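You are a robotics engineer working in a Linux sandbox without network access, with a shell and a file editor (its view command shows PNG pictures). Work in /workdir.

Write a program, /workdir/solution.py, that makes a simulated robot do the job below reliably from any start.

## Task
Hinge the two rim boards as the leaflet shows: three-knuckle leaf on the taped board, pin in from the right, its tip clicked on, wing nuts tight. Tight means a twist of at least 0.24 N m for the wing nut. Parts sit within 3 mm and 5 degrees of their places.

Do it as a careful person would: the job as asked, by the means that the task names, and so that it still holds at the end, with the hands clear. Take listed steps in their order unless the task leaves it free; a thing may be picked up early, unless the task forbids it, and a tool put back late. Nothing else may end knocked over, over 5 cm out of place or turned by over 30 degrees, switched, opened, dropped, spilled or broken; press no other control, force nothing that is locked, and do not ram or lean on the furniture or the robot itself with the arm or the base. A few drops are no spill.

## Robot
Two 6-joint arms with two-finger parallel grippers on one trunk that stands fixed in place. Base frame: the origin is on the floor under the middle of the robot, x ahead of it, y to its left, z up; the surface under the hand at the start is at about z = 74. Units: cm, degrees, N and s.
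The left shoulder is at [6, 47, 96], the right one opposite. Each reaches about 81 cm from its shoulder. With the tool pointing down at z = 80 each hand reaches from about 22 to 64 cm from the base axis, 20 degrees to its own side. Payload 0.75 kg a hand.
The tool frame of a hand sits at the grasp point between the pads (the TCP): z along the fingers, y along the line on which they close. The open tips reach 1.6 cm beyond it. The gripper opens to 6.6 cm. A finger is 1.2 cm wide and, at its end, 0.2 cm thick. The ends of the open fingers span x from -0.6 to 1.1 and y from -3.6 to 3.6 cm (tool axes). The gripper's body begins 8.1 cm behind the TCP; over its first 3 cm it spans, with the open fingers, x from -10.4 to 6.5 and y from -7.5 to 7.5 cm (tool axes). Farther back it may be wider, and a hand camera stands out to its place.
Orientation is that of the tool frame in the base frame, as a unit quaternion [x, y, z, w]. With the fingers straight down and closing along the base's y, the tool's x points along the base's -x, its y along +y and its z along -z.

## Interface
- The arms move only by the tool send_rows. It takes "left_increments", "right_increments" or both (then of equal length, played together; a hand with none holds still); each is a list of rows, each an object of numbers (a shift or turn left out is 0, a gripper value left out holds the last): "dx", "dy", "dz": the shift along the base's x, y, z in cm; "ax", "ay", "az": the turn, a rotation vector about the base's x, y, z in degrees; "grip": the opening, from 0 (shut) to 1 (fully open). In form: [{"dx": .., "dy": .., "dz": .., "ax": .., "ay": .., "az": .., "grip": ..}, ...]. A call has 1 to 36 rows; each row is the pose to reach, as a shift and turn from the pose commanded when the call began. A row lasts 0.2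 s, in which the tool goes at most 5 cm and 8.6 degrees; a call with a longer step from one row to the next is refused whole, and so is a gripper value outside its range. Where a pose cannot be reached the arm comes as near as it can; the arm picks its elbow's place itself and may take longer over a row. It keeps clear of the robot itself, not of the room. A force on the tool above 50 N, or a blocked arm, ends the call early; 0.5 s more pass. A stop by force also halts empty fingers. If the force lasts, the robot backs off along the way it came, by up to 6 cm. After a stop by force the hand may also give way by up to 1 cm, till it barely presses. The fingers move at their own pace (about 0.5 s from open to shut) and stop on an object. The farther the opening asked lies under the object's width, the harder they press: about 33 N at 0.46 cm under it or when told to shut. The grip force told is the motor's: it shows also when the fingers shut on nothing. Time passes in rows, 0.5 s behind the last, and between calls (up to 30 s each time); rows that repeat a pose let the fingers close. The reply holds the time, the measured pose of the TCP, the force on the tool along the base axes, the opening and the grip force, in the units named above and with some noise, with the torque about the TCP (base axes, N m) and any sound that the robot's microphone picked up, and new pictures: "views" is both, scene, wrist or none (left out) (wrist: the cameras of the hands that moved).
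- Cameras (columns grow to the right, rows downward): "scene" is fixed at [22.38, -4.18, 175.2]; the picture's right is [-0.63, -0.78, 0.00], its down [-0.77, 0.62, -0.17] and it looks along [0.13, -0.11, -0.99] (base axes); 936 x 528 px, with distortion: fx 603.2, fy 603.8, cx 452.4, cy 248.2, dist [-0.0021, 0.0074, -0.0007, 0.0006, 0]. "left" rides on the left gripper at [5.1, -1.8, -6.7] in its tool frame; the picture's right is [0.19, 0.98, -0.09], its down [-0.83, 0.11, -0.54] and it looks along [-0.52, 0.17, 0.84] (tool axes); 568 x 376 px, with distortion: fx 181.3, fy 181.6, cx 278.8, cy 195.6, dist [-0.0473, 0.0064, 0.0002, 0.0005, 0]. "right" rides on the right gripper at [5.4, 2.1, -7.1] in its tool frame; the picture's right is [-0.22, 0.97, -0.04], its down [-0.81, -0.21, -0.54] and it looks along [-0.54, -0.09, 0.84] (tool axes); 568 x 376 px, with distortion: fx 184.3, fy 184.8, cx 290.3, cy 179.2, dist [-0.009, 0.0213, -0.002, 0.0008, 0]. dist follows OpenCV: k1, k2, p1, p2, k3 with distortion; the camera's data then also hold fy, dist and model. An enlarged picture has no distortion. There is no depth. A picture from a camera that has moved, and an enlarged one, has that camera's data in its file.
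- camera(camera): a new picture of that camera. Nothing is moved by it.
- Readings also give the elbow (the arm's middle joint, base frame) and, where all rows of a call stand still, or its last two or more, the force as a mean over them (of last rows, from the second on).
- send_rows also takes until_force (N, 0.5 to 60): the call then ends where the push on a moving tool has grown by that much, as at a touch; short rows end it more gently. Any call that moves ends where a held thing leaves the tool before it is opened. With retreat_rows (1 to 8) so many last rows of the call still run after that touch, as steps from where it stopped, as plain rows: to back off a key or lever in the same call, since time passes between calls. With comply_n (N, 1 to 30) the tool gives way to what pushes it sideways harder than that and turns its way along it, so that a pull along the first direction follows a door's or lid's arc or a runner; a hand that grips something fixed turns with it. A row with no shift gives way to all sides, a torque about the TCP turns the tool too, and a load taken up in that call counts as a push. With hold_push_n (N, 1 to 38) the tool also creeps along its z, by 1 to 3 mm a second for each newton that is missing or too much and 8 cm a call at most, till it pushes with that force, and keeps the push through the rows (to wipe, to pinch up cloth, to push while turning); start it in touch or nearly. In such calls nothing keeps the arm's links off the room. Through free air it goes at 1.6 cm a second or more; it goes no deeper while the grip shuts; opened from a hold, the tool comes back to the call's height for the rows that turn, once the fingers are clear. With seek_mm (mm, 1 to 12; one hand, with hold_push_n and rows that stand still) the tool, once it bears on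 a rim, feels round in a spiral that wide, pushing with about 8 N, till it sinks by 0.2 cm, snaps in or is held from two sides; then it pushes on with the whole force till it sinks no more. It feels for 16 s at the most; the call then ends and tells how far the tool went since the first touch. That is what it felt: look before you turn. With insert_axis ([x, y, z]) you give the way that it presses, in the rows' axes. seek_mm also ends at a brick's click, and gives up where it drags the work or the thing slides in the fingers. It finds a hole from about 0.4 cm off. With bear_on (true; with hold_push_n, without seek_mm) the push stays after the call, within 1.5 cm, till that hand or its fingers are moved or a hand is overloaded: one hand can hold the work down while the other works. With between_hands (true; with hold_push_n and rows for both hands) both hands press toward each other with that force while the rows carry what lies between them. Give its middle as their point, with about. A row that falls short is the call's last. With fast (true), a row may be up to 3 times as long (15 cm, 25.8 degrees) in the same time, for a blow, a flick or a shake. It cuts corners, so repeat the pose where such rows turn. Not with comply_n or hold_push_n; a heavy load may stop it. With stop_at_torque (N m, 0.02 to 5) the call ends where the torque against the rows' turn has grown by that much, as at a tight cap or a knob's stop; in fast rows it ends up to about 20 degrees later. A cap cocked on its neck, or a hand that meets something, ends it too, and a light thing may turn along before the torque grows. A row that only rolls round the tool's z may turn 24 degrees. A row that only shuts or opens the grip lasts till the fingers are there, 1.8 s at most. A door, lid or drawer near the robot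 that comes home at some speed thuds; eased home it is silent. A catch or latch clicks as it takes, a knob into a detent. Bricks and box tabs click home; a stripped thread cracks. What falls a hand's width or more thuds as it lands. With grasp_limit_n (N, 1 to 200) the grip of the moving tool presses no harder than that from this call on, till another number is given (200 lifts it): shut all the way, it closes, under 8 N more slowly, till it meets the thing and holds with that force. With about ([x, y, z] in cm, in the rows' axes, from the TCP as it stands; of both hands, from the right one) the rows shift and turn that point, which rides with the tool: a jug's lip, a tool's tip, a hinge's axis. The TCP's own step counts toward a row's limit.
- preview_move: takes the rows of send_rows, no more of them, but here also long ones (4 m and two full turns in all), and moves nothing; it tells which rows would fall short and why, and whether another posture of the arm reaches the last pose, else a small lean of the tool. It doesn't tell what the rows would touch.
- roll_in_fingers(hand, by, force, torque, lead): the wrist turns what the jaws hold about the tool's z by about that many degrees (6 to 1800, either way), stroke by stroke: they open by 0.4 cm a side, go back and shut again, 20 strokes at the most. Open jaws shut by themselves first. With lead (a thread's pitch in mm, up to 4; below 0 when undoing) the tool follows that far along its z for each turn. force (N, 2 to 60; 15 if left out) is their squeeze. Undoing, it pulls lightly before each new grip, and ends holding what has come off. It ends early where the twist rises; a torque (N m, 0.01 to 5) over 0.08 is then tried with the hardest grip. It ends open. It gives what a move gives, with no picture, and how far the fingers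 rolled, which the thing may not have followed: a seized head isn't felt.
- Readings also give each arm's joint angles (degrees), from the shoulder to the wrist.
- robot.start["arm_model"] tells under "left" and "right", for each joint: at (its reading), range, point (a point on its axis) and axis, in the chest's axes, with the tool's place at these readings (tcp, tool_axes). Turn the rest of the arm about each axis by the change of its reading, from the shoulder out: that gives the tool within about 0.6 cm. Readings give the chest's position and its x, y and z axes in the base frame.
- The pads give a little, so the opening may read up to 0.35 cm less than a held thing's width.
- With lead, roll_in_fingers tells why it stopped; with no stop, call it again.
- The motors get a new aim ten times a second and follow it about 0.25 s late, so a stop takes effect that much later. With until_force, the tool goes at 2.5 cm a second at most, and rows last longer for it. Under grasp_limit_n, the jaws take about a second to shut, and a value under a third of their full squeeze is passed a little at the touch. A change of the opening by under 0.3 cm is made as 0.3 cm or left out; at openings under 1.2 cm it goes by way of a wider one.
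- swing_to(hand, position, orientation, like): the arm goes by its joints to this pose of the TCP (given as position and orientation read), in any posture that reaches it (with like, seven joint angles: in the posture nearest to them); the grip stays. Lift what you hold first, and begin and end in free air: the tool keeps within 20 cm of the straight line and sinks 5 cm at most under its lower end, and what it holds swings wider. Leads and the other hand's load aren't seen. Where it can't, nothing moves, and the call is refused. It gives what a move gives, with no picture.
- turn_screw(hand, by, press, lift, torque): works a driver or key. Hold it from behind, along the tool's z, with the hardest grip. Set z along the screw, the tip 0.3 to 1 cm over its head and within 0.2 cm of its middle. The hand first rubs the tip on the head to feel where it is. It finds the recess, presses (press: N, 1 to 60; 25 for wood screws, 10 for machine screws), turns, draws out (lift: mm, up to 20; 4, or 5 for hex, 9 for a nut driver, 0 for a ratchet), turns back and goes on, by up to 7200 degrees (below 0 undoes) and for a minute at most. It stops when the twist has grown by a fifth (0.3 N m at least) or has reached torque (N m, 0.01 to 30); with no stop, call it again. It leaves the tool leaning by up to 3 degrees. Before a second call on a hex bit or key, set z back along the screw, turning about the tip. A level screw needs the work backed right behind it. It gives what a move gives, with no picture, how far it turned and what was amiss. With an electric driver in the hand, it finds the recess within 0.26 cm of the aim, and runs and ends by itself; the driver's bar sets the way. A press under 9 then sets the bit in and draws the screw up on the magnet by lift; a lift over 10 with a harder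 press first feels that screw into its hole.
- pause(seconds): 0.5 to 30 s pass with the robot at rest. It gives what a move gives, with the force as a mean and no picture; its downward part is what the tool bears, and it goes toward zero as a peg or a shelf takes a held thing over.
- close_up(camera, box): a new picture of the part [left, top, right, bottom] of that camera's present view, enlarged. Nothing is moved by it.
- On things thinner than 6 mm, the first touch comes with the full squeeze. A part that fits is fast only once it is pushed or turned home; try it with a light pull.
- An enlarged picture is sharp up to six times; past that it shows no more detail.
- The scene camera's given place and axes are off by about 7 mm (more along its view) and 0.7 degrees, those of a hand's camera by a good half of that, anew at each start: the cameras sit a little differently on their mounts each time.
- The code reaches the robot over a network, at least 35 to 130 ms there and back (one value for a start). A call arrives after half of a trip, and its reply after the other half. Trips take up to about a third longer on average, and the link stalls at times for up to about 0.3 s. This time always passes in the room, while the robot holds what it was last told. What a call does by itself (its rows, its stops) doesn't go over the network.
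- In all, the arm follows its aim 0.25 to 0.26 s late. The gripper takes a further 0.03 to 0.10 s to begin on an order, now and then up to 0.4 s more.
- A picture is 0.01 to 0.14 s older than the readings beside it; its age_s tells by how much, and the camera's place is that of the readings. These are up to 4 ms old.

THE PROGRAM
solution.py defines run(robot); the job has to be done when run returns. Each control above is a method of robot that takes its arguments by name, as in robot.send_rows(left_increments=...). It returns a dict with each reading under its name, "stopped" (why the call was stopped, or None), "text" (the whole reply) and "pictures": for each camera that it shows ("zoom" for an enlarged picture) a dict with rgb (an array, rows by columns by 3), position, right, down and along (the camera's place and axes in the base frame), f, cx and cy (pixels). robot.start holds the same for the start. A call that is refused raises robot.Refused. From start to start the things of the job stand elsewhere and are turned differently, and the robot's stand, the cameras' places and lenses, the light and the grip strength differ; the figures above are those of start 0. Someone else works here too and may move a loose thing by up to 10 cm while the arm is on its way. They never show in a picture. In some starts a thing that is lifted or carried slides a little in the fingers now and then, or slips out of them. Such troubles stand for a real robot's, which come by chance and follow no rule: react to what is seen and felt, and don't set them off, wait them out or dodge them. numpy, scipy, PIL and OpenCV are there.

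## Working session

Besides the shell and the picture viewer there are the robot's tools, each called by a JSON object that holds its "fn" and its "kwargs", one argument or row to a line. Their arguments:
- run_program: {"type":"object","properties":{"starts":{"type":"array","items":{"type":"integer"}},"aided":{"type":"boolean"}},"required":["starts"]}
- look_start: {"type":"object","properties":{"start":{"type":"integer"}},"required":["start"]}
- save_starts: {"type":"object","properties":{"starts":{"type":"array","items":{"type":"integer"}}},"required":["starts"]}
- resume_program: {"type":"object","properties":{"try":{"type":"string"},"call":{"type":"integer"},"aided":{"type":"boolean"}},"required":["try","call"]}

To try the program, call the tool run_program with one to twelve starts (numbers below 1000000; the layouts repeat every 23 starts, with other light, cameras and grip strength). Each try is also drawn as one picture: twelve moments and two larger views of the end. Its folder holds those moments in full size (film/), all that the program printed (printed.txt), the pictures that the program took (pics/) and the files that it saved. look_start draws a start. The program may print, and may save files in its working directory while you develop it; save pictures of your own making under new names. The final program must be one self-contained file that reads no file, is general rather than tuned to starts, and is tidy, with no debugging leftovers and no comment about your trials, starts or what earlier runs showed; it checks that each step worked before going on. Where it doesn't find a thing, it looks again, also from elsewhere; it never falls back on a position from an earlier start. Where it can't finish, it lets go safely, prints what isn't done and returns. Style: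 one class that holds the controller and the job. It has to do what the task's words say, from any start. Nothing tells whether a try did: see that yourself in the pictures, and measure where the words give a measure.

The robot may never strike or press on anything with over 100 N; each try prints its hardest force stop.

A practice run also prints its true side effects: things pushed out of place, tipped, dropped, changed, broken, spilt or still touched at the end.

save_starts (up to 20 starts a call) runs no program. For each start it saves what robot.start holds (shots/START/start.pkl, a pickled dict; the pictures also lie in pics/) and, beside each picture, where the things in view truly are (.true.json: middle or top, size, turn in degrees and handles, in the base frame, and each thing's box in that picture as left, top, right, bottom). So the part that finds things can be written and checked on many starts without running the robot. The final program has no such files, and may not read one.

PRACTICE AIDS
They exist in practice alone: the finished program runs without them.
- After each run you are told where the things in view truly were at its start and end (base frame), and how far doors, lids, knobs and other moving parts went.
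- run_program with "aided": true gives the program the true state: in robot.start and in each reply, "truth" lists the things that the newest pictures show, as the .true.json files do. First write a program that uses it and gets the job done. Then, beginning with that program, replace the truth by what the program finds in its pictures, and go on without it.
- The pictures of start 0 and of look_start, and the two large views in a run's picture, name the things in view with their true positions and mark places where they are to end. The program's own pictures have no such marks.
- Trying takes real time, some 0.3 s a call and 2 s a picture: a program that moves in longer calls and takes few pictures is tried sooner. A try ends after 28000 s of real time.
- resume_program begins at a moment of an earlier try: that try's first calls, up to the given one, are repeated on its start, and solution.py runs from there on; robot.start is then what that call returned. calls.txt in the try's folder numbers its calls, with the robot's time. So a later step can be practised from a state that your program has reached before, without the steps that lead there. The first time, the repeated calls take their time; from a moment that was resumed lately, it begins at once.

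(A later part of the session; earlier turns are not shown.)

```bash
cd /workdir && ls && wc -l src/*.py dev/*.py && cat src/10_geom.py src/15_kin.py src/20_shapes.py
```

```text
__pycache__
dev
last.sh
mk.sh
pics
runs
shots
solution.py
src
start0
   62 src/10_geom.py
   50 src/15_kin.py
   93 src/20_shapes.py
  180 src/30_vision.py
  322 src/40_base.py
   51 dev/k0.py
   42 dev/lib.py
   13 dev/mont.py
   17 dev/rect.py
   23 dev/t1.py
   30 dev/t2.py
   34 dev/t3.py
   31 dev/t4.py
   42 dev/wrap.py
  990 total
"""Fit a loose-pin stage hinge to two boards: leaves, pin, tip and four wing nuts.

Lengths are in cm, angles in degrees, poses are 4x4 matrices. The parts are found by
fitting the outlines of their models to the edges in the pictures.
"""
from types import SimpleNamespace

import cv2
import numpy as np
from scipy.optimize import least_squares
from scipy.spatial import ConvexHull
from scipy.spatial.transform import Rotation

# ---------------------------------------------------------------- poses

HANDS = ("left", "right")
UP = np.array([0.0, 0.0, 1.0])
inv = np.linalg.inv
norm = np.linalg.norm


def shift(x=0.0, y=0.0, z=0.0):
    pose = np.eye(4)
    pose[:3, 3] = x, y, z
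    return pose


def turn(x=0.0, y=0.0, z=0.0):
    """The pose of a rotation vector."""
    pose = np.eye(4)
    pose[:3, :3] = cv2.Rodrigues(np.radians([float(x), float(y), float(z)]))[0]
    return pose


def nudged(pose, change):
    """The pose shifted by change[:3] and turned about its own origin by change[3:6]."""
    out = turn(*change[3:6]) @ pose
    out[:3, 3] = pose[:3, 3] + change[:3]
    return out


def gap(start, end):
    """The change for which nudged(start, change) is end."""
    spin = Rotation.from_matrix(end[:3, :3] @ start[:3, :3].T).as_rotvec(degrees=True)
    return np.r_[end[:3, 3] - start[:3, 3], spin]


def apply(pose, points):
    return np.asarray(points) @ pose[:3, :3].T + pose[:3, 3]


def heading(vector):
    return np.degrees(np.arctan2(vector[1], vector[0]))


def angle(a, b):
    return np.degrees(np.arctan2(norm(np.cross(a, b)), np.dot(a, b)))


def wrapped(degrees, period=360.0):
    return (degrees + period / 2) % period - period / 2


# ---------------------------------------------------------------- kinematics
# Joints: waist, shoulder, elbow, forearm roll, wrist pitch, wrist roll.

UPPER_ARM = np.array([6.0, 0.0, 30.0])
FOREARM, HAND = 30.0, 19.98
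JOINT_LOW = np.array([-120, -60, 28, -150, 12, -168])
JOINT_HIGH = np.array([120, 64, 150, 150, 118, 168])


def forward(shoulder, q):
    return (shift(*shoulder) @ turn(z=q[0]) @ turn(y=q[1]) @ shift(*UPPER_ARM) @ turn(y=q[2] - 90)
            @ shift(FOREARM) @ turn(x=q[3]) @ turn(y=q[4]) @ turn(x=q[5]) @ shift(HAND)
            @ turn(y=90))


def inverse(shoulder, pose):
    """Joint angles for tool poses, elbow up and wrist bent forward; NaN out of reach."""
    x, y, z = np.moveaxis(pose[..., :3, 3] - HAND * pose[..., :3, 2] - shoulder, -1, 0)
    span, upper = np.sqrt(x * x + y * y + z * z), norm(UPPER_ARM)
    span = np.where((span > 5) & (span < upper + FOREARM), span, np.nan)
    waist, rise = np.arctan2(y, x), np.arcsin(z / span)
    at_shoulder, at_wrist = (np.arccos((a * a + span * span - b * b) / (2 * a * span))
                             for a, b in ((upper, FOREARM), (FOREARM, upper)))
    lean = np.arctan2(UPPER_ARM[2], UPPER_ARM[0]) - rise - at_shoulder
    droop = at_wrist - rise
    ahead = np.stack([np.cos(droop) * np.cos(waist), np.cos(droop) * np.sin(waist),
                      -np.sin(droop)], axis=-1)
    aside = np.stack([-np.sin(waist), np.cos(waist), 0 * waist], axis=-1)
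    m = np.stack([ahead, aside, np.cross(ahead, aside)], axis=-2) @ pose[..., :3, :3]
    return np.degrees(np.stack([
        waist, lean, np.pi / 2 + droop - lean, np.arctan2(m[..., 1, 2], -m[..., 2, 2]),
        np.arccos(np.clip(m[..., 0, 2], -1, 1)), np.arctan2(m[..., 0, 1], -m[..., 0, 0])], axis=-1))


def joint_room(q):
    """How far joint angles stay inside their working ranges; negative outside."""
    return np.nan_to_num(np.minimum(q - JOINT_LOW, JOINT_HIGH - q).min(axis=-1), nan=-90)


def jacobian(shoulder, q):
    """Change of the tool's pose per degree of each joint."""
    pose = forward(shoulder, q)
    return np.array([gap(pose, forward(shoulder, q + 0.01 * e)) for e in np.eye(6)]).T / 0.01


def pointing(point, bearing, tilt, roll=0.0):
    """Tool pose at a point, its fingers tilted from straight down towards a bearing."""
    return shift(*point) @ turn(z=bearing) @ turn(y=180 - tilt) @ turn(z=roll)


# ---------------------------------------------------------------- shapes
# Dimensions are those of a kit of size 1; the size of the kit at hand is measured.
# Board frame: origin on the top at the middle of the seam, x towards the tape, z up.

BOARD = np.array([10.9, 6.95, 3.5])
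STUD_X, STUD_Y, STUD_HEIGHT = 3.38, 2.87, 0.95
PLATE = 0.27
AXIS_HEIGHT = 0.87
HINGE_END = 4.35
PIN_LENGTH = 9.86
CAP_LENGTH, CAP_RADIUS = 1.78, 0.735
NUT_SPAN, NUT_HEIGHT = 3.2, 1.78
OPEN = 6.6
FINGER_END = np.array([0.48, 0.0, 1.45])


def solid(points):
    """A convex body: its corners and its face planes."""
    hull = ConvexHull(points)
    return hull.points[hull.vertices], np.unique(hull.equations.round(6), axis=0)


def box(xs, ys, zs):
    return np.array([(x, y, z) for x in xs for y in ys for z in zs], float)


def ring(radius, z, centre=(0.0, 0.0)):
    a = np.linspace(0, 2 * np.pi, 33)
    return np.c_[centre[0] + radius * np.cos(a), centre[1] + radius * np.sin(a), np.full(33, z)]


def lathe(profile, centre=(0.0, 0.0)):
    """Corners of the body that (radius, z) pairs make when spun about z."""
    return np.vstack([ring(radius, z, centre) for radius, z in profile])


def make_shape(size, bodies, marks=()):
    """Convex bodies, whose silhouettes show, and lines that show on their faces."""
    return SimpleNamespace(solids=[solid(size * body) for body in bodies],
                           marks=[size * np.array(mark, float) for mark in marks])


def board_shape(size):
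    length, width, height = BOARD
    studs = [lathe([(0.29, 0), (0.29, STUD_HEIGHT - 0.07), (0.22, STUD_HEIGHT)], (x, y))
             for x in (-STUD_X, STUD_X) for y in (-STUD_Y, STUD_Y)]
    block = np.vstack([box((-length, length), (-width, width), (-height, -0.1)),
                       box((0.1 - length, length - 0.1), (0.1 - width, width - 0.1), [0])])
    lines = [[(x, 0.2 - width, 0), (x, width - 0.2, 0)] for x in (-0.11, 0.11, 8.075, 10.23)]
    return make_shape(size, [block] + studs, lines)


def leaf_shape(size, knuckles):
    """Origin under the middle of the hinge axis, the plate towards x."""
    barrel = apply(shift(z=AXIS_HEIGHT) @ turn(x=90), lathe([(0.6, -0.81), (0.6, 0.81)]))
    bodies = [box((0.72, 4.95), (-4.37, 4.37), (0, PLATE))]
    for y in (np.arange(knuckles) - (knuckles - 1) / 2) * 3.53:
        web = box((0.4, 0.8), (-0.81, 0.81), (0.05, 0.45))
        bodies.append(np.vstack([barrel, web]) + (0, y, 0))
    return make_shape(size, bodies, [ring(0.35, PLATE, (STUD_X, y)) for y in (-STUD_Y, STUD_Y)])


def cap_body():
    return lathe([(CAP_RADIUS, 0), (CAP_RADIUS, -1.47), (0.48, -CAP_LENGTH)])


def pin_shape(size):
    """Origin under the head, z towards the point."""
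    shaft = lathe([(0.3, 0), (0.3, PIN_LENGTH - 0.6), (0.15, PIN_LENGTH)])
    return make_shape(size, [cap_body(), shaft])


def tip_shape(size):
    """Origin in the mouth of the bore, z out of it."""
    return make_shape(size, [cap_body()])


def nut_shape(size):
    """Origin in the middle of the seat, z up the bore, the wings along y."""
    edge = [(0.55, 0.13), (0.8, 0.13), (1.59, 0.92), (1.6, 1.48), (1.54, 1.67), (1.37, 1.78),
            (1.12, 1.78), (0.96, 1.68), (0.5, 0.95)]
    wing = np.array([(x, y, z) for x in (-0.11, 0.11) for y, z in edge])
    hub = lathe([(0.62, 0), (0.53, 0.95)])
    return make_shape(size, [hub, wing, wing * (1, -1, 1)], [ring(0.3, 0), ring(0.3, 0.95)])


def finger_shape(width):
    """Both fingers at an opening, in the tool's frame."""
    finger = np.vstack([box((0.0, 0.96), (0, 0.17), [FINGER_END[2]]),
                        box((-2.2, 3.4), (0, 2.3), [-5.0])]) + (0, width / 2, 0)
    return make_shape(1, [finger, finger * (1, -1, 1)])
```

```bash
cd /workdir && cat src/30_vision.py
```

```text
# ---------------------------------------------------------------- vision


def make_view(picture):
    """A picture with its lens and the pose of its camera as the robot reads it."""
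    pose = np.eye(4)
    pose[:3] = np.array([picture[key] for key in ("right", "down", "along", "position")]).T
    return SimpleNamespace(rgb=np.float32(picture["rgb"]), f=picture["f"], pose=pose,
                           centre=np.array([picture["cx"], picture["cy"]]), blockers=[])


def project(view, points):
    """Pixels of points given in the camera's frame."""
    return view.centre + view.f * points[..., :2] / np.maximum(points[..., 2:], 0.05)


def sample(image, pixels):
    return cv2.remap(image, np.float32(pixels), None, cv2.INTER_LINEAR,
                     borderMode=cv2.BORDER_REPLICATE)


def hidden(points, eye, solids, margin):
    """Which points the solids, grown by margin, hide from the eye."""
    out = np.zeros(len(points), bool)
    for _, planes in solids:
        room = margin - planes[:, :3] @ eye - planes[:, 3]
        rate = (points - eye) @ planes[:, :3].T + 1e-12
        reach = room / rate
        enter = np.where(rate < 0, reach, 0).max(axis=1)
        leave = np.where(rate > 0, reach, 1).min(axis=1)
        out |= np.maximum(enter, 0) < np.minimum(leave, 1)
    return out


def outline(view, shape, pose, count=300):
    """Visible edge points (shape's frame) and their normals in the picture.

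    pose is that of the shape in the camera's frame; so are those of view.blockers.
    """
    eye = inv(pose)[:3, 3]
    lines = list(shape.marks)
    for corners, planes in shape.solids:
        ahead = -planes[np.argmax(planes[:, :3] @ eye + planes[:, 3]), :3]
        rays = corners - eye
        flat = rays @ np.linalg.svd(ahead[None])[2][1:].T / (rays @ ahead)[:, None]
        order = cv2.convexHull(np.float32(flat - flat.mean(axis=0)), returnPoints=False)[:, 0]
        lines.append(corners[np.r_[order, order[0]]])
    starts = np.vstack([line[:-1] for line in lines])
    steps = np.vstack([np.diff(line, axis=0) for line in lines])
    run = np.r_[0, np.cumsum(norm(steps, axis=1))]
    places = np.interp((np.arange(count) + 0.5) / count * run[-1], run, np.arange(len(run)))
    which = places.astype(int)
    points = starts[which] + (places - which)[:, None] * steps[which]
    seen = apply(pose, points)
    pixels = project(view, seen)
    along = project(view, apply(pose, points + 0.01 * steps[which])) - pixels
    normals = along[:, ::-1] * (1, -1) / (norm(along, axis=1)[:, None] + 1e-12)
    keep = (seen[:, 2] > 1) & ~hidden(points, eye, shape.solids, -0.01)
    keep &= ((pixels > 4) & (pixels < np.array(view.rgb.shape[1::-1]) - 5)).all(axis=1)
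    for other, place, margin in view.blockers:
        back = inv(place)
        keep &= ~hidden(apply(back, seen), back[:3, 3], other.solids, margin)
    return points[keep], normals[keep]


def contrast(step, level):
    """Relative colour steps, with changes of hue counted above those that shadows make."""
    ratio = step / (level + 12)
    grey = ratio.mean(axis=-1, keepdims=True)
    return 0.6 * grey + 1.6 * (ratio - grey)


def edges_across(view, pixels, normals, reach):
    """Offsets and strengths (0 to 1) of the edges on the normals, within reach pixels."""
    offsets = np.arange(-reach - 3, reach + 4)
    spots = pixels[:, None] + offsets[:, None] * normals[:, None]
    aside = (normals[:, ::-1] * (1, -1))[:, None]
    strip = sum(sample(view.rgb, spots + k * aside) for k in (-2.4, -1.2, 0, 1.2, 2.4)) / 5
    strip = cv2.GaussianBlur(strip, (7, 1), 1.0)
    slope = norm(strip[:, 3:-1] - strip[:, 1:-3], axis=2)
    before, after = strip[:, 1:-5], strip[:, 5:-1]
    size = norm(contrast(after - before, (after + before) / 2), axis=2)
    low, mid, high = slope[:, :-2], slope[:, 1:-1], slope[:, 2:]
    peak = (mid > low) & (mid >= high)
    fine = np.where(peak, 0.5 * (low - high) / np.minimum(low - 2 * mid + high, -1e-6), 0)
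    floor = 0.05 + 2 * np.percentile(size, 30)
    return offsets[3:-3] + fine, peak * size ** 3 / (size ** 3 + floor ** 3)


def fit_edges(items, spread, reaches=(16, 10, 6, 4, 3, 3)):
    """Fit parameters so that outlines lie on edges.

    items are (view, shape, place, count), where place(parameters) is the shape's pose in
    the camera's frame; spread is how far each parameter is expected to lie from zero.
    Gives the parameters, their covariance and each item's share of outline on an edge.
    """
    spread = np.array(spread, float)
    unit = np.eye(len(spread))
    x = np.zeros(len(spread))
    normal, support = unit, []
    for reach in reaches:
        slopes, offsets, strengths, owners = [], [], [], []
        for index, (view, shape, place, count) in enumerate(items):
            points, normals = outline(view, shape, place(x * spread), count)
            if len(points) < 3:
                continue
            pixels = project(view, apply(place(x * spread), points))
            moved = [project(view, apply(place((x + 1e-3 * e) * spread), points)) for e in unit]
            slopes.append(((np.array(moved) - pixels) * normals).sum(axis=2).T / 1e-3)
            offset, strength = edges_across(view, pixels, normals, int(reach) + 3)
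            offsets.append(offset)
            strengths.append(strength)
            owners.append(np.full(len(points), index))
        if not slopes:
            return x, np.diag(spread ** 2), np.zeros(len(items))
        slopes, offsets, strengths = np.vstack(slopes), np.vstack(offsets), np.vstack(strengths)
        owners, rows, step = np.concatenate(owners), np.arange(len(slopes)), 0 * x
        for width in reach * np.array([0.7, 0.5, 0.4, 0.33]):
            votes = strengths / (1 + ((offsets - (slopes @ step)[:, None]) / width) ** 2) ** 2
            best = votes.argmax(axis=1)
            weights = votes[rows, best] / (1 + 0.5 * reach) ** 2
            normal = slopes.T @ (weights[:, None] * slopes) + unit
            step = np.linalg.solve(normal, slopes.T @ (weights * offsets[rows, best]) - x)
        x = x + step
        near = np.abs(offsets - (slopes @ step)[:, None]) < 0.6 * reach
        hits = (strengths * near).max(axis=1)
        support = [hits[owners == i].sum() / max((owners == i).sum(), 0.15 * item[3])
                   for i, item in enumerate(items)]
    return x * spread, inv(normal) * np.outer(spread, spread), np.array(support)


def edge_field(image):
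    """Per pixel, the doubled direction of the edge, as long as the edge is certain."""
    image = cv2.GaussianBlur(image, (0, 0), 0.7)
    gx, gy = (contrast(cv2.Sobel(image, -1, *axis) / 4, image) for axis in ((1, 0), (0, 1)))
    xx, yy, xy = (gx * gx).sum(axis=2), (gy * gy).sum(axis=2), (gx * gy).sum(axis=2)
    field = np.dstack([xx - yy, 2 * xy]) / (xx + yy + 0.12 ** 2)[..., None]
    return cv2.GaussianBlur(field, (0, 0), 0.7)


def search(view, shape, poses, radius, cell, keep=1):
    """Slide each pose (base frame) level by up to radius; the best (score, pose) pairs."""
    corners = apply(poses[0], np.vstack([body for body, _ in shape.solids]))
    middle = np.r_[poses[0][:2, 3], np.median(corners[:, 2])]
    eye, back = view.pose[:3, 3], inv(view.pose)

    def on_plane(pixels):
        rays = np.c_[(pixels - view.centre) / view.f, np.ones(len(pixels))] @ back[:3, :3]
        spots = eye + rays * (middle[2] - eye[2]) / np.minimum(rays[:, 2:], -0.05)
        return (spots - middle)[:, :2] / cell

    pad = int(1.6 * norm(corners - middle, axis=1).max() / cell) + 3
    half = int(radius / cell)
    ticks = np.arange(-half - pad, half + pad + 1) * cell
    grid = middle + np.dstack([*np.meshgrid(ticks, ticks), np.zeros((len(ticks),) * 2)])
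    pixels = project(view, apply(back, grid))
    blur = max(0.3, 0.35 * cell * view.f / norm(middle - eye))
    field = edge_field(sample(cv2.GaussianBlur(view.rgb, (0, 0), blur), pixels))
    field *= ((pixels > 2) & (pixels < np.array(view.rgb.shape[1::-1]) - 3)).all(axis=2)[..., None]
    best = np.zeros((2 * half + 1,) * 2, np.float32)
    winner = np.zeros(best.shape, int)
    for index, pose in enumerate(poses):
        points, normals = outline(view, shape, back @ pose, 240)
        drawn = project(view, apply(back @ pose, points))
        spots = on_plane(drawn)
        along = on_plane(drawn + normals[:, ::-1] * (1, -1)) - spots
        twice = 2 * np.arctan2(along[:, 0], -along[:, 1])
        inside = (np.abs(spots) < pad).all(axis=1)
        columns, rows = (np.round(spots[inside]).astype(int) + pad).T
        template = np.zeros((2 * pad + 1, 2 * pad + 1, 2), np.float32)
        np.add.at(template, (rows, columns), np.c_[np.cos(twice), np.sin(twice)][inside])
        score = cv2.matchTemplate(field, template, cv2.TM_CCORR) / max(len(points), 60)
        winner[score > best] = index
        best = np.maximum(best, score)
    rows, columns = np.nonzero((best == cv2.dilate(best, np.ones((9, 9)))) & (best > 0.05))
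    order = np.argsort(-best[rows, columns])[:keep]
    return [(best[r, c], shift((c - half) * cell, (r - half) * cell) @ poses[winner[r, c]])
            for r, c in zip(rows[order], columns[order])]
```

```bash
cd /workdir && cat src/40_base.py && cat dev/wrap.py mk.sh last.sh dev/lib.py
```

```text
# ---------------------------------------------------------------- the job


class StageHinge:
    """The controller of the two arms and the job they do."""

    def __init__(self, robot):
        self.robot = robot
        self.state = robot.start
        self.lenses = robot.start["pictures"]
        self.scene_pose = make_view(self.lenses["scene"]).pose
        self.arms = [self.make_arm(hand) for hand in HANDS]
        self.left, self.right = self.arms
        self.board = None
        self.resize(1.0)

    def make_arm(self, hand):
        start = self.robot.start
        arm = SimpleNamespace(name=hand, aim=None, errors=np.zeros(9), load=None, parked=False)
        arm.side = 1 if hand == "left" else -1
        arm.shoulder = np.add(start["chest position"], start["arm_model"][hand]["point"][1])
        arm.told_mount = inv(self.reading(arm)) @ make_view(self.lenses[hand]).pose
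        arm.mount = arm.told_mount
        # How far each joint comes to rest from its command after moving up and after moving down.
        arm.lag = np.array([[-0.15, 0.3, -0.25, 0, 0, 0], [0.15, 2.0, 0.7, 0, 0, 0]])
        return arm

    def resize(self, size):
        self.size = size
        self.shapes = {"board": board_shape(size), "leaf3": leaf_shape(size, 3),
                       "leaf2": leaf_shape(size, 2), "pin": pin_shape(size),
                       "tip": tip_shape(size), "nut": nut_shape(size)}

    # ------------------------------------------------------------ where the hands are

    def reading(self, arm):
        pose = shift(*self.state[arm.name + "_position"])
        pose[:3, :3] = Rotation.from_quat(self.state[arm.name + "_orientation"]).as_matrix()
        return pose

    def joints(self, arm):
        return inverse(arm.shoulder, self.reading(arm))

    def width(self, arm):
        return self.state[arm.name + "_gripper_width"]

    @staticmethod
    def joint_errors(arm, q, errors):
        """True minus read joint angles: fixed offsets, and sag under the links' weight."""
        pose, slope = forward(arm.shoulder, q), np.zeros(6)
        for joint, sag in zip((1, 3, 4), errors[6:]):
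            lower = forward(arm.shoulder, q + np.eye(6)[joint])[2, 3] - pose[2, 3]
            slope[joint] = -sag * lower
        return errors[:6] + slope

    def true_pose(self, arm, q):
        return forward(arm.shoulder, q + self.joint_errors(arm, q, arm.errors))

    def tool(self, arm):
        return self.true_pose(arm, self.joints(arm))

    def solve(self, arm, pose):
        """The joint readings at which the tool truly has this pose."""
        q = inverse(arm.shoulder, pose)
        if np.isnan(q).any():
            raise RuntimeError(f"the {arm.name} hand does not reach that far")
        return q - self.joint_errors(arm, q - arm.errors[:6], arm.errors)

    # ------------------------------------------------------------ motion

    def take_aim(self, arm):
        """Make the commanded pose known again, by commanding the arm to stay where it is."""
        if arm.aim is None:
            aim = self.joints(arm) - arm.lag.mean(axis=0)
            pose = forward(arm.shoulder, aim)
            self.state = self.robot.swing_to(
                hand=arm.name, position=pose[:3, 3].tolist(),
                orientation=Rotation.from_matrix(pose[:3, :3]).as_quat().tolist())
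            arm.aim = aim

    def play(self, moves, grip=None, **options):
        """Play (arm, joint commands) pairs together, a row for each command; False if cut short."""
        for first in range(0, len(moves[0][1]), 36):
            rows = {}
            for arm, path in moves:
                start = forward(arm.shoulder, arm.aim)
                changes = [gap(start, forward(arm.shoulder, q)) for q in path[first:first + 36]]
                extra = {} if grip is None else {"grip": float(np.clip(grip / OPEN, 0, 1))}
                rows[arm.name + "_increments"] = [
                    dict(zip(("dx", "dy", "dz", "ax", "ay", "az"), change.tolist()), **extra)
                    for change in changes]
            self.state = self.robot.send_rows(**rows, **options)
            whole = not self.state["stopped"] and "out of reach" not in self.state["text"]
            for arm, path in moves:
                arm.aim = path[first:first + 36][-1] if whole else None
                arm.parked = False
            if not whole:
                return False
        return True

    def commands(self, arm, route, pace):
        """Commands that take the joints along a route, each joint led by its lag."""
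        self.take_aim(arm)
        q, aim, path = self.joints(arm), arm.aim, []
        lag = np.clip(q - aim, arm.lag[0] - 0.3, arm.lag[1] + 0.3)
        anchor, sense = q, np.zeros(6)
        for goal in route:
            going = np.abs(goal - anchor) > 0.06
            sense = np.where(going, np.sign(goal - anchor), sense)
            anchor = np.where(going, goal, anchor)
            led = np.where(sense == 0, lag, np.where(sense > 0, *arm.lag))
            led[3:] = lag[3:]
            if np.abs(led - lag).max() > 0.4:
                path += self.steps(arm, aim, q - led, 1.0)
                aim = q - led
            path += self.steps(arm, aim, goal - led, pace)
            q, aim, lag = goal, goal - led, led
        return path, sense

    @staticmethod
    def steps(arm, start, end, pace):
        """Evenly spaced joint commands, each within pace times the longest row."""
        rates = [jacobian(arm.shoulder, start + t * (end - start)) @ (end - start)
                 for t in (0, 0.5, 1)]
        rows = max(max(norm(rate[:3]) / 4.5, norm(rate[3:]) / 7.8) for rate in rates)
        return list(np.linspace(start, end, int(rows / pace) + 2)[1:])

    def follow(self, arm, route, pace=1.0, free=True, **options):
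        """Move through joint readings; in free air, learn the lags from where the arm stops."""
        before = self.joints(arm)
        path, sense = self.commands(arm, route, pace)
        if not self.play([(arm, path + path[-1:] * 2)], **options):
            return False
        after = self.joints(arm)
        for joint in range(3):
            if free and sense[joint]:
                edge, lag = int(sense[joint] < 0), after[joint] - arm.aim[joint]
                if (after - before)[joint] * sense[joint] < 0.03:
                    lag -= sense[joint] * min(0.3, 0.5 * abs(route[-1][joint] - after[joint]))
                arm.lag[edge, joint] += 0.7 * (lag - arm.lag[edge, joint])
                arm.lag[:, joint].sort()
        return True

    def glide(self, arm, goal, pace=0.4, **options):
        """Move the tool along a straight line."""
        start = self.tool(arm)
        change = gap(start, goal)
        count = int(max(norm(change[:3]) / 4.4, norm(change[3:]) / 7.6) / pace) + 1
        route = [self.solve(arm, nudged(start, change * (i + 1) / count)) for i in range(count)]
        return self.follow(arm, route, pace, **options)

    def settle(self, arm, goal, within=(0.06, 0.06, 0.06), tries=8, point=FINGER_END):
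        """Correct the tool's pose until a point of it is within so much along each axis."""
        for _ in range(tries):
            miss = apply(goal, point) - apply(self.tool(arm), point)
            if norm(miss / within) < 1:
                return True
            self.glide(arm, goal)
        return False

    def grip(self, arm, width, **options):
        self.take_aim(arm)
        self.play([(arm, [arm.aim] * 3)], grip=width, **options)
        return self.width(arm)

    def travel(self, arm, goal, floor, **options):
        """Go by the joints to a pose, keeping the fingertips above floor on the way."""
        start, end = self.joints(arm), self.solve(arm, goal)
        route = np.linspace(start, end, int(np.abs(end - start).max() / 12) + 2)[1:]
        for q in route[:-1]:
            while apply(self.true_pose(arm, q), FINGER_END)[2] < floor:
                q[1] -= 0.25
        return self.follow(arm, route, **options)

    def park(self, arm, bearing=0.0):
        if not arm.parked or bearing:
            spot = apply(shift(*arm.shoulder) @ turn(z=-arm.side * bearing), (21, 0, 6))
            self.travel(arm, pointing(spot, -arm.side * bearing, 0), self.tool(arm)[2, 3] - 2)
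            arm.parked = not bearing

    # ------------------------------------------------------------ pictures

    def photo(self, arm, target, radius):
        """An enlarged picture round a point, by an arm's camera or (None) the scene camera."""
        name = arm.name if arm else "scene"
        lens = self.lenses[name]
        x, y, z = apply(inv(self.tool(arm) @ arm.mount if arm else self.scene_pose), target)
        size, z = np.array(lens["rgb"].shape[1::-1]), max(z, 1.0)
        bend = 1 + lens.get("dist", [0])[0] * min(1.5, (x * x + y * y) / (z * z))
        half = size * np.clip(radius * lens["f"] / z / size[1], 1 / 12, 0.45)
        middle = np.array([lens["cx"], lens["cy"]]) + lens["f"] * bend * np.array([x, y]) / z
        middle = np.clip(middle, half, size - half - 1)
        reply = self.robot.close_up(camera=name, box=np.r_[middle - half, middle + half].tolist())
        view = make_view(reply["pictures"]["zoom"])
        view.pose = self.tool(arm) @ arm.mount if arm else self.scene_pose
        for other in self.arms:
            view.blockers.append((finger_shape(self.width(other)),
                                  inv(view.pose) @ self.tool(other), 0.08))
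        return view

    @staticmethod
    def refit(views, shape, pose, spread, reaches=(16, 10, 6, 4, 3, 3), count=300):
        """A shape's pose fitted to pictures: the pose, its covariance and its support."""
        items = [(view, shape, lambda x, back=inv(view.pose): back @ nudged(pose, x), count)
                 for view in views]
        change, covariance, support = fit_edges(items, spread, reaches)
        return nudged(pose, change), covariance, support.max()

    # ------------------------------------------------------------ calibration

    def spot_board(self, arm):
        """Look for the blue tape, and for the outline of the boards round it."""
        top = 77.5
        view = self.photo(arm, (50, 0, top), 45)
        red, green, blue = np.moveaxis(cv2.GaussianBlur(view.rgb, (0, 0), 1), 2, 0)
        mask = np.uint8((blue > 1.1 * red + 4) & (green > 0.95 * red))
        _, _, stats, centres = cv2.connectedComponentsWithStats(mask)
        for index in 1 + np.argsort(-stats[1:, cv2.CC_STAT_AREA])[:3]:
            ray = view.pose[:3, :3] @ np.r_[(centres[index] - view.centre) / view.f, 1]
            tape = view.pose[:3, 3] + ray * (top - view.pose[2, 3]) / ray[2]
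            if stats[index, cv2.CC_STAT_AREA] < 25 or norm(tape[:2]) > 90:
                continue
            near = self.photo(arm, tape - (8, 0, 0), 16)
            poses = [shift(*tape) @ shift(-8) @ turn(z=yaw) for yaw in range(-60, 61, 3)]
            _, pose, size = max(((*hit, size) for size in np.arange(0.9, 1.15, 0.03)
                                 for hit in search(near, board_shape(size), poses, 9, 0.3)),
                                key=lambda hit: hit[0], default=(0, poses[0], 1))
            change, _, support = fit_edges(
                [(near, board_shape(size), lambda x: inv(near.pose) @ nudged(pose, x)
                  @ np.diag([1 + x[6]] * 3 + [1]), 500)], [1, 1, 0.2, 2, 2, 3, 0.02])
            if support[0] > 0.55:
                pose = nudged(pose, change)
                self.board = shift(*pose[:3, 3]) @ turn(z=heading(pose[:, 0]))
                self.resize(size * (1 + change[6]))
                return True
        return False

    def find_board(self):
        for bearing in (0, 55, -35):
            for arm in self.arms:
                self.park(arm, bearing)
            if self.spot_board(None):
                return
        for arm in self.arms:
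            self.travel(arm, pointing((38, arm.side * 12, 108), 0, 10), 98)
            if self.spot_board(arm):
                return
            self.park(arm)
        raise RuntimeError("the boards were not found")

    def sight_board(self, arm, rough):
        """The boards' pose as this arm's camera sees it now, with covariance and support."""
        shape = self.shapes["board"]
        view = self.photo(arm, self.board[:3, 3], 14)
        guesses = [self.board]
        if rough:
            poses = [self.board @ turn(z=yaw) for yaw in (0, -3, 3, -6, 6, -9, 9)]
            guesses += [pose for lift in (0, -1.5, 1.5) for _, pose
                        in search(view, shape, shift(z=lift) @ poses, 5, 0.35, keep=2)]
        fits = [self.refit([view], shape, guess, [1, 1, 1, 3, 3, 3], reaches, 600)
                for guess in guesses
                for reaches in ((40, 25, 16, 10, 6, 4, 3, 3), (14, 10, 6, 4, 3, 3))]
        return view, *max(fits, key=lambda fit: fit[2])

    def calibrate(self):
        """Find the joints' errors, the cameras' places and the kit's size from board views."""
        sights, guess = [], (self.board, self.size)
        for arm in self.arms:
            self.park(self.right if arm is self.left else self.left)
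            views = []
            for back, side, height, swing, tilt, roll in (
                    (14, 0, 17, 0, 8, 0), (10, 0, 12, 0, 15, 0), (4, 0, 12, 20, 32, 30),
                    (2, 0, 12, 0, 30, 100), (0, 0, 9, 0, 35, 160), (0, 0, 9, 25, 38, 180),
                    (20, 12, 12, -35, 5, 0), (20, -12, 12, 35, 5, 0), (4, 0, 12, -20, 32, -30),
                    (2, 0, 12, 0, 30, -100), (0, 0, 9, -25, 38, 180), (2, 0, 18, 0, 35, -160)):
                bearing = heading(self.board[:3, 3] - arm.shoulder)
                spot = self.board[:3, 3] + apply(turn(z=bearing), (-back, side, height))
                pose = pointing(spot, bearing + swing, tilt, roll)
                while norm(apply(pose, (0, 0, -HAND)) - arm.shoulder) > 58:
                    pose = shift(*apply(turn(z=bearing), (-1, 0, 0))) @ pose
                if joint_room(self.solve(arm, pose)) < 0:
                    continue
                self.travel(arm, pose, self.board[2, 3] + 7)
                view, seen, covariance, support = self.sight_board(arm, len(views) < 4)
                if support > 0.6:
                    views.append(view)
                    covariance = 4 * covariance + np.diag([0.03] * 3 + [0.12] * 3) ** 2
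                    sights.append((arm, self.joints(arm), inv(view.pose) @ seen, self.size,
                                   inv(np.linalg.cholesky(covariance))))
                    self.adjust(sights, *guess)
            if len(views) < 5:
                raise RuntimeError(f"the {arm.name} camera does not see the boards")
            self.measure_fingers(arm)
        self.sights = sights

    def measure_fingers(self, arm):
        for width in (1.5, 4, OPEN):
            self.grip(arm, width)
            self.photo(arm, apply(self.tool(arm), (0.5, 0, 0.5)), 1.2 + width / 3)

    def adjust(self, sights, board, size):
        """Fit the arms' errors and the boards' pose and size to all sights so far."""
        spread = np.r_[[0.7, 0.7, 0.7, 3, 3, 3, 0.3, 1, 1] * 2, [0.4] * 12, 2, 2, 1, 3, 0.02]

        def misfit(x):
            values = x * spread
            for index, arm in enumerate(self.arms):
                arm.errors = values[9 * index:][:9]
                arm.mount = nudged(arm.told_mount, values[18 + 6 * index:])
            self.board = nudged(board, np.r_[values[30:33], 0, 0, values[33]])
            self.size = size + values[34]
            rows = [x]
            for arm, q, seen, assumed, weight in sights:
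                seen = shift(*seen[:3, 3] * (self.size / assumed - 1)) @ seen
                row = weight @ gap(self.board, self.true_pose(arm, q) @ arm.mount @ seen)
                rows.append(row / (1 + row @ row / 25) ** 0.25)
            return np.concatenate(rows)

        misfit(least_squares(misfit, np.zeros(len(spread)), method="lm", ftol=1e-4).x)
        self.resize(self.size)



# ======== development wrapper
import pickle, sys, time, os, traceback, copy
np.set_printoptions(precision=2,suppress=True,linewidth=200)
class Rec:
    def __init__(s,robot,n=0):
        s._r=robot; s.start=robot.start; s.Refused=robot.Refused; s.n=n; s.calls=[]
    def __getattr__(s,name):
        def f(**kw):
            try: o=getattr(s._r,name)(**kw)
            except s.Refused as e: print('  REFUSED',name,e); raise
            s.n+=1; s.calls.append((s.n,name,kw,{k:v for k,v in o.items() if k!='pictures'}))
            if o.get('truth'): s.truth=o['truth']
            ex=[l for l in o['text'].split('\n') if not l.startswith(('left_','right_','chest','t:','left joints','right joints','taken')) and 'times; it has' not in l and 'mean' not in l]
            if ex: print(f'  #{s.n}',ex)
            return o
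        return f
def log(*a): print(f'#{JOB.robot.n}',*[round(float(x),3) if isinstance(x,(float,np.floating)) else x for x in a])
_photo=StageHinge.photo
def photo(self,arm,target,radius):
    v=_photo(self,arm,target,radius); v.n=self.robot.n; v.cam=arm.name if arm else 'scene'
    os.makedirs('v',exist_ok=True)
    pickle.dump(dict(vars(v),rgb=cv2.imencode('.jpg',v.rgb.astype('u1'),[1,97,cv2.IMWRITE_JPEG_SAMPLING_FACTOR,cv2.IMWRITE_JPEG_SAMPLING_FACTOR_444])[1],tools=[self.tool(a) for a in self.arms],widths=[self.width(a) for a in self.arms],board=self.board,size=self.size),open(f'v/{v.n:04d}.pkl','wb'))
    return v
StageHinge.photo=photo
def show(view,items,tag=''):
    im=np.clip(view.rgb[:,:,::-1]*1.25,0,255).astype('u1').copy()
    for sh,T in items:
        T=inv(view.pose)@T; p,_=outline(view,sh,T,500)
        for u in project(view,apply(T,p)): im[int(round(u[1])),int(round(u[0]))]=(0,255,0)
    os.makedirs('o',exist_ok=True); cv2.imwrite(f'o/{view.n:04d}_{tag}.jpg',im)
def checkpoint(tag):
    d={k:v for k,v in vars(JOB).items() if k!='robot'}
    pickle.dump((JOB.robot.n,d),open(f'ck_{tag}.pkl','wb')); log('CHECKPOINT',tag,'t',JOB.state['t'],'real',round(time.time()-T0))
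def begin(robot,resume=None):
    global JOB,T0
    T0=time.time(); sys.stdout=open('out.txt','w',buffering=1)
    if resume:
        n,d=pickle.load(open('/workdir/runs/'+resume,'rb')); JOB=StageHinge.__new__(StageHinge); vars(JOB).update(d); JOB.robot=Rec(robot,n); JOB.resize(JOB.size)
    else: JOB=StageHinge(Rec(robot))
    return JOB
#!/bin/bash
# development build: sources + wrapper + experiment read from stdin
cd /workdir; cat src/*.py dev/wrap.py - > solution.py; python3 -m py_compile solution.py
#!/bin/bash
# directories of the latest run
cd /workdir; n=$(ls runs | sed 's/_.*//' | sort -n | tail -1); ls -d runs/${n}_*
import glob,pickle,sys,time
for _f in sorted(glob.glob('/workdir/src/*.py')): exec(compile(open(_f).read(),_f,'exec'))
from mont import mont
np.set_printoptions(precision=2,suppress=True,linewidth=200)
def draw(view,items,gain=1.3,n=500):
    im=np.clip(view.rgb[:,:,::-1]*gain,0,255).astype('u1').copy()
    for sh,T in items:
        p,_=outline(view,sh,T,n)
        for u in project(view,apply(T,p)): im[int(round(u[1])),int(round(u[0]))]=(0,255,0)
    return im
def zooms(run): 
    L=pickle.load(open(f'/workdir/runs/{run}/log.pkl','rb')); return L[0],[o for o in L if 'zoom' in o.get('pictures',{})]
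def scale(s): return np.diag([s,s,s,1.])
def reading(o,h):
    T=np.eye(4); T[:3,3]=o[h+'_position']; T[:3,:3]=Rotation.from_quat(o[h+'_orientation']).as_matrix(); return T
def fit_shape(bodies,th0,sth,items,spread,reaches):
    """bodies(th)->(list of vertex arrays, marks); items (view, place(x), idx, count)"""
    n=len(th0); sp=np.r_[sth,spread]; x=np.zeros(len(sp))
    for reach in reaches:
        th=th0+x[:n]*sth; b,m=bodies(th); sh=make_shape(1,b,m); allv=lambda t:np.vstack(sum(map(list,bodies(t)),[]))
        Vx=allv(th); dV=np.array([(allv(th+1e-3*sth*e)-Vx)/1e-3 for e in np.eye(n)])
        E=[];k=0
        for bb in b:
            s=ConvexHull(bb).simplices+k; E+=[s[:,:2],s[:,1:],s[:,::2]]; k+=len(bb)
        for mm in m: E.append(np.c_[np.arange(len(mm)-1),np.arange(1,len(mm))]+k); k+=len(mm)
        E=np.unique(np.sort(np.vstack(E)),axis=0); A=Vx[E[:,0]]; D=Vx[E[:,1]]-A
        Js,Os,Ss=[],[],[]
        for v,place,idx,count in items:
            xs=x[n:]*spread; T=place(xs); P,N=outline(v,sh,T,count)
            if len(P)<3: continue
            t=np.clip(((P[:,None]-A)*D).sum(2)/(D*D).sum(1),0,1); e=norm(P[:,None]-A-t[...,None]*D,axis=2).argmin(1); t=t[np.arange(len(P)),e][:,None]
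            px=project(v,apply(T,P)); J=np.zeros((len(P),len(x)))
            for j in range(n): J[:,j]=((project(v,apply(T,P+1e-3*(dV[j][E[e,0]]*(1-t)+dV[j][E[e,1]]*t)))-px)*N).sum(1)/1e-3
            for j in idx:
                y=xs.copy(); y[j]+=1e-3*spread[j]; J[:,n+j]=((project(v,apply(place(y),P))-px)*N).sum(1)/1e-3
            o,s=edges_across(v,px,N,int(reach)+3); Js.append(J);Os.append(o);Ss.append(s)
        J,O,S=map(np.vstack,(Js,Os,Ss)); r=np.arange(len(J)); step=0*x
        for w in reach*np.array([.7,.5,.4,.33]):
            vo=S/(1+((O-(J@step)[:,None])/w)**2)**2; b=vo.argmax(1); W=vo[r,b]/(1+.3*reach)**2
            H=J.T@(W[:,None]*J)+np.eye(len(x)); step=np.linalg.solve(H,J.T@(W*O[r,b])-x)
        x+=step
    return th0+x[:n]*sth,np.sqrt(np.diag(inv(H)))[:n]*sth,x[n:]*spread
```

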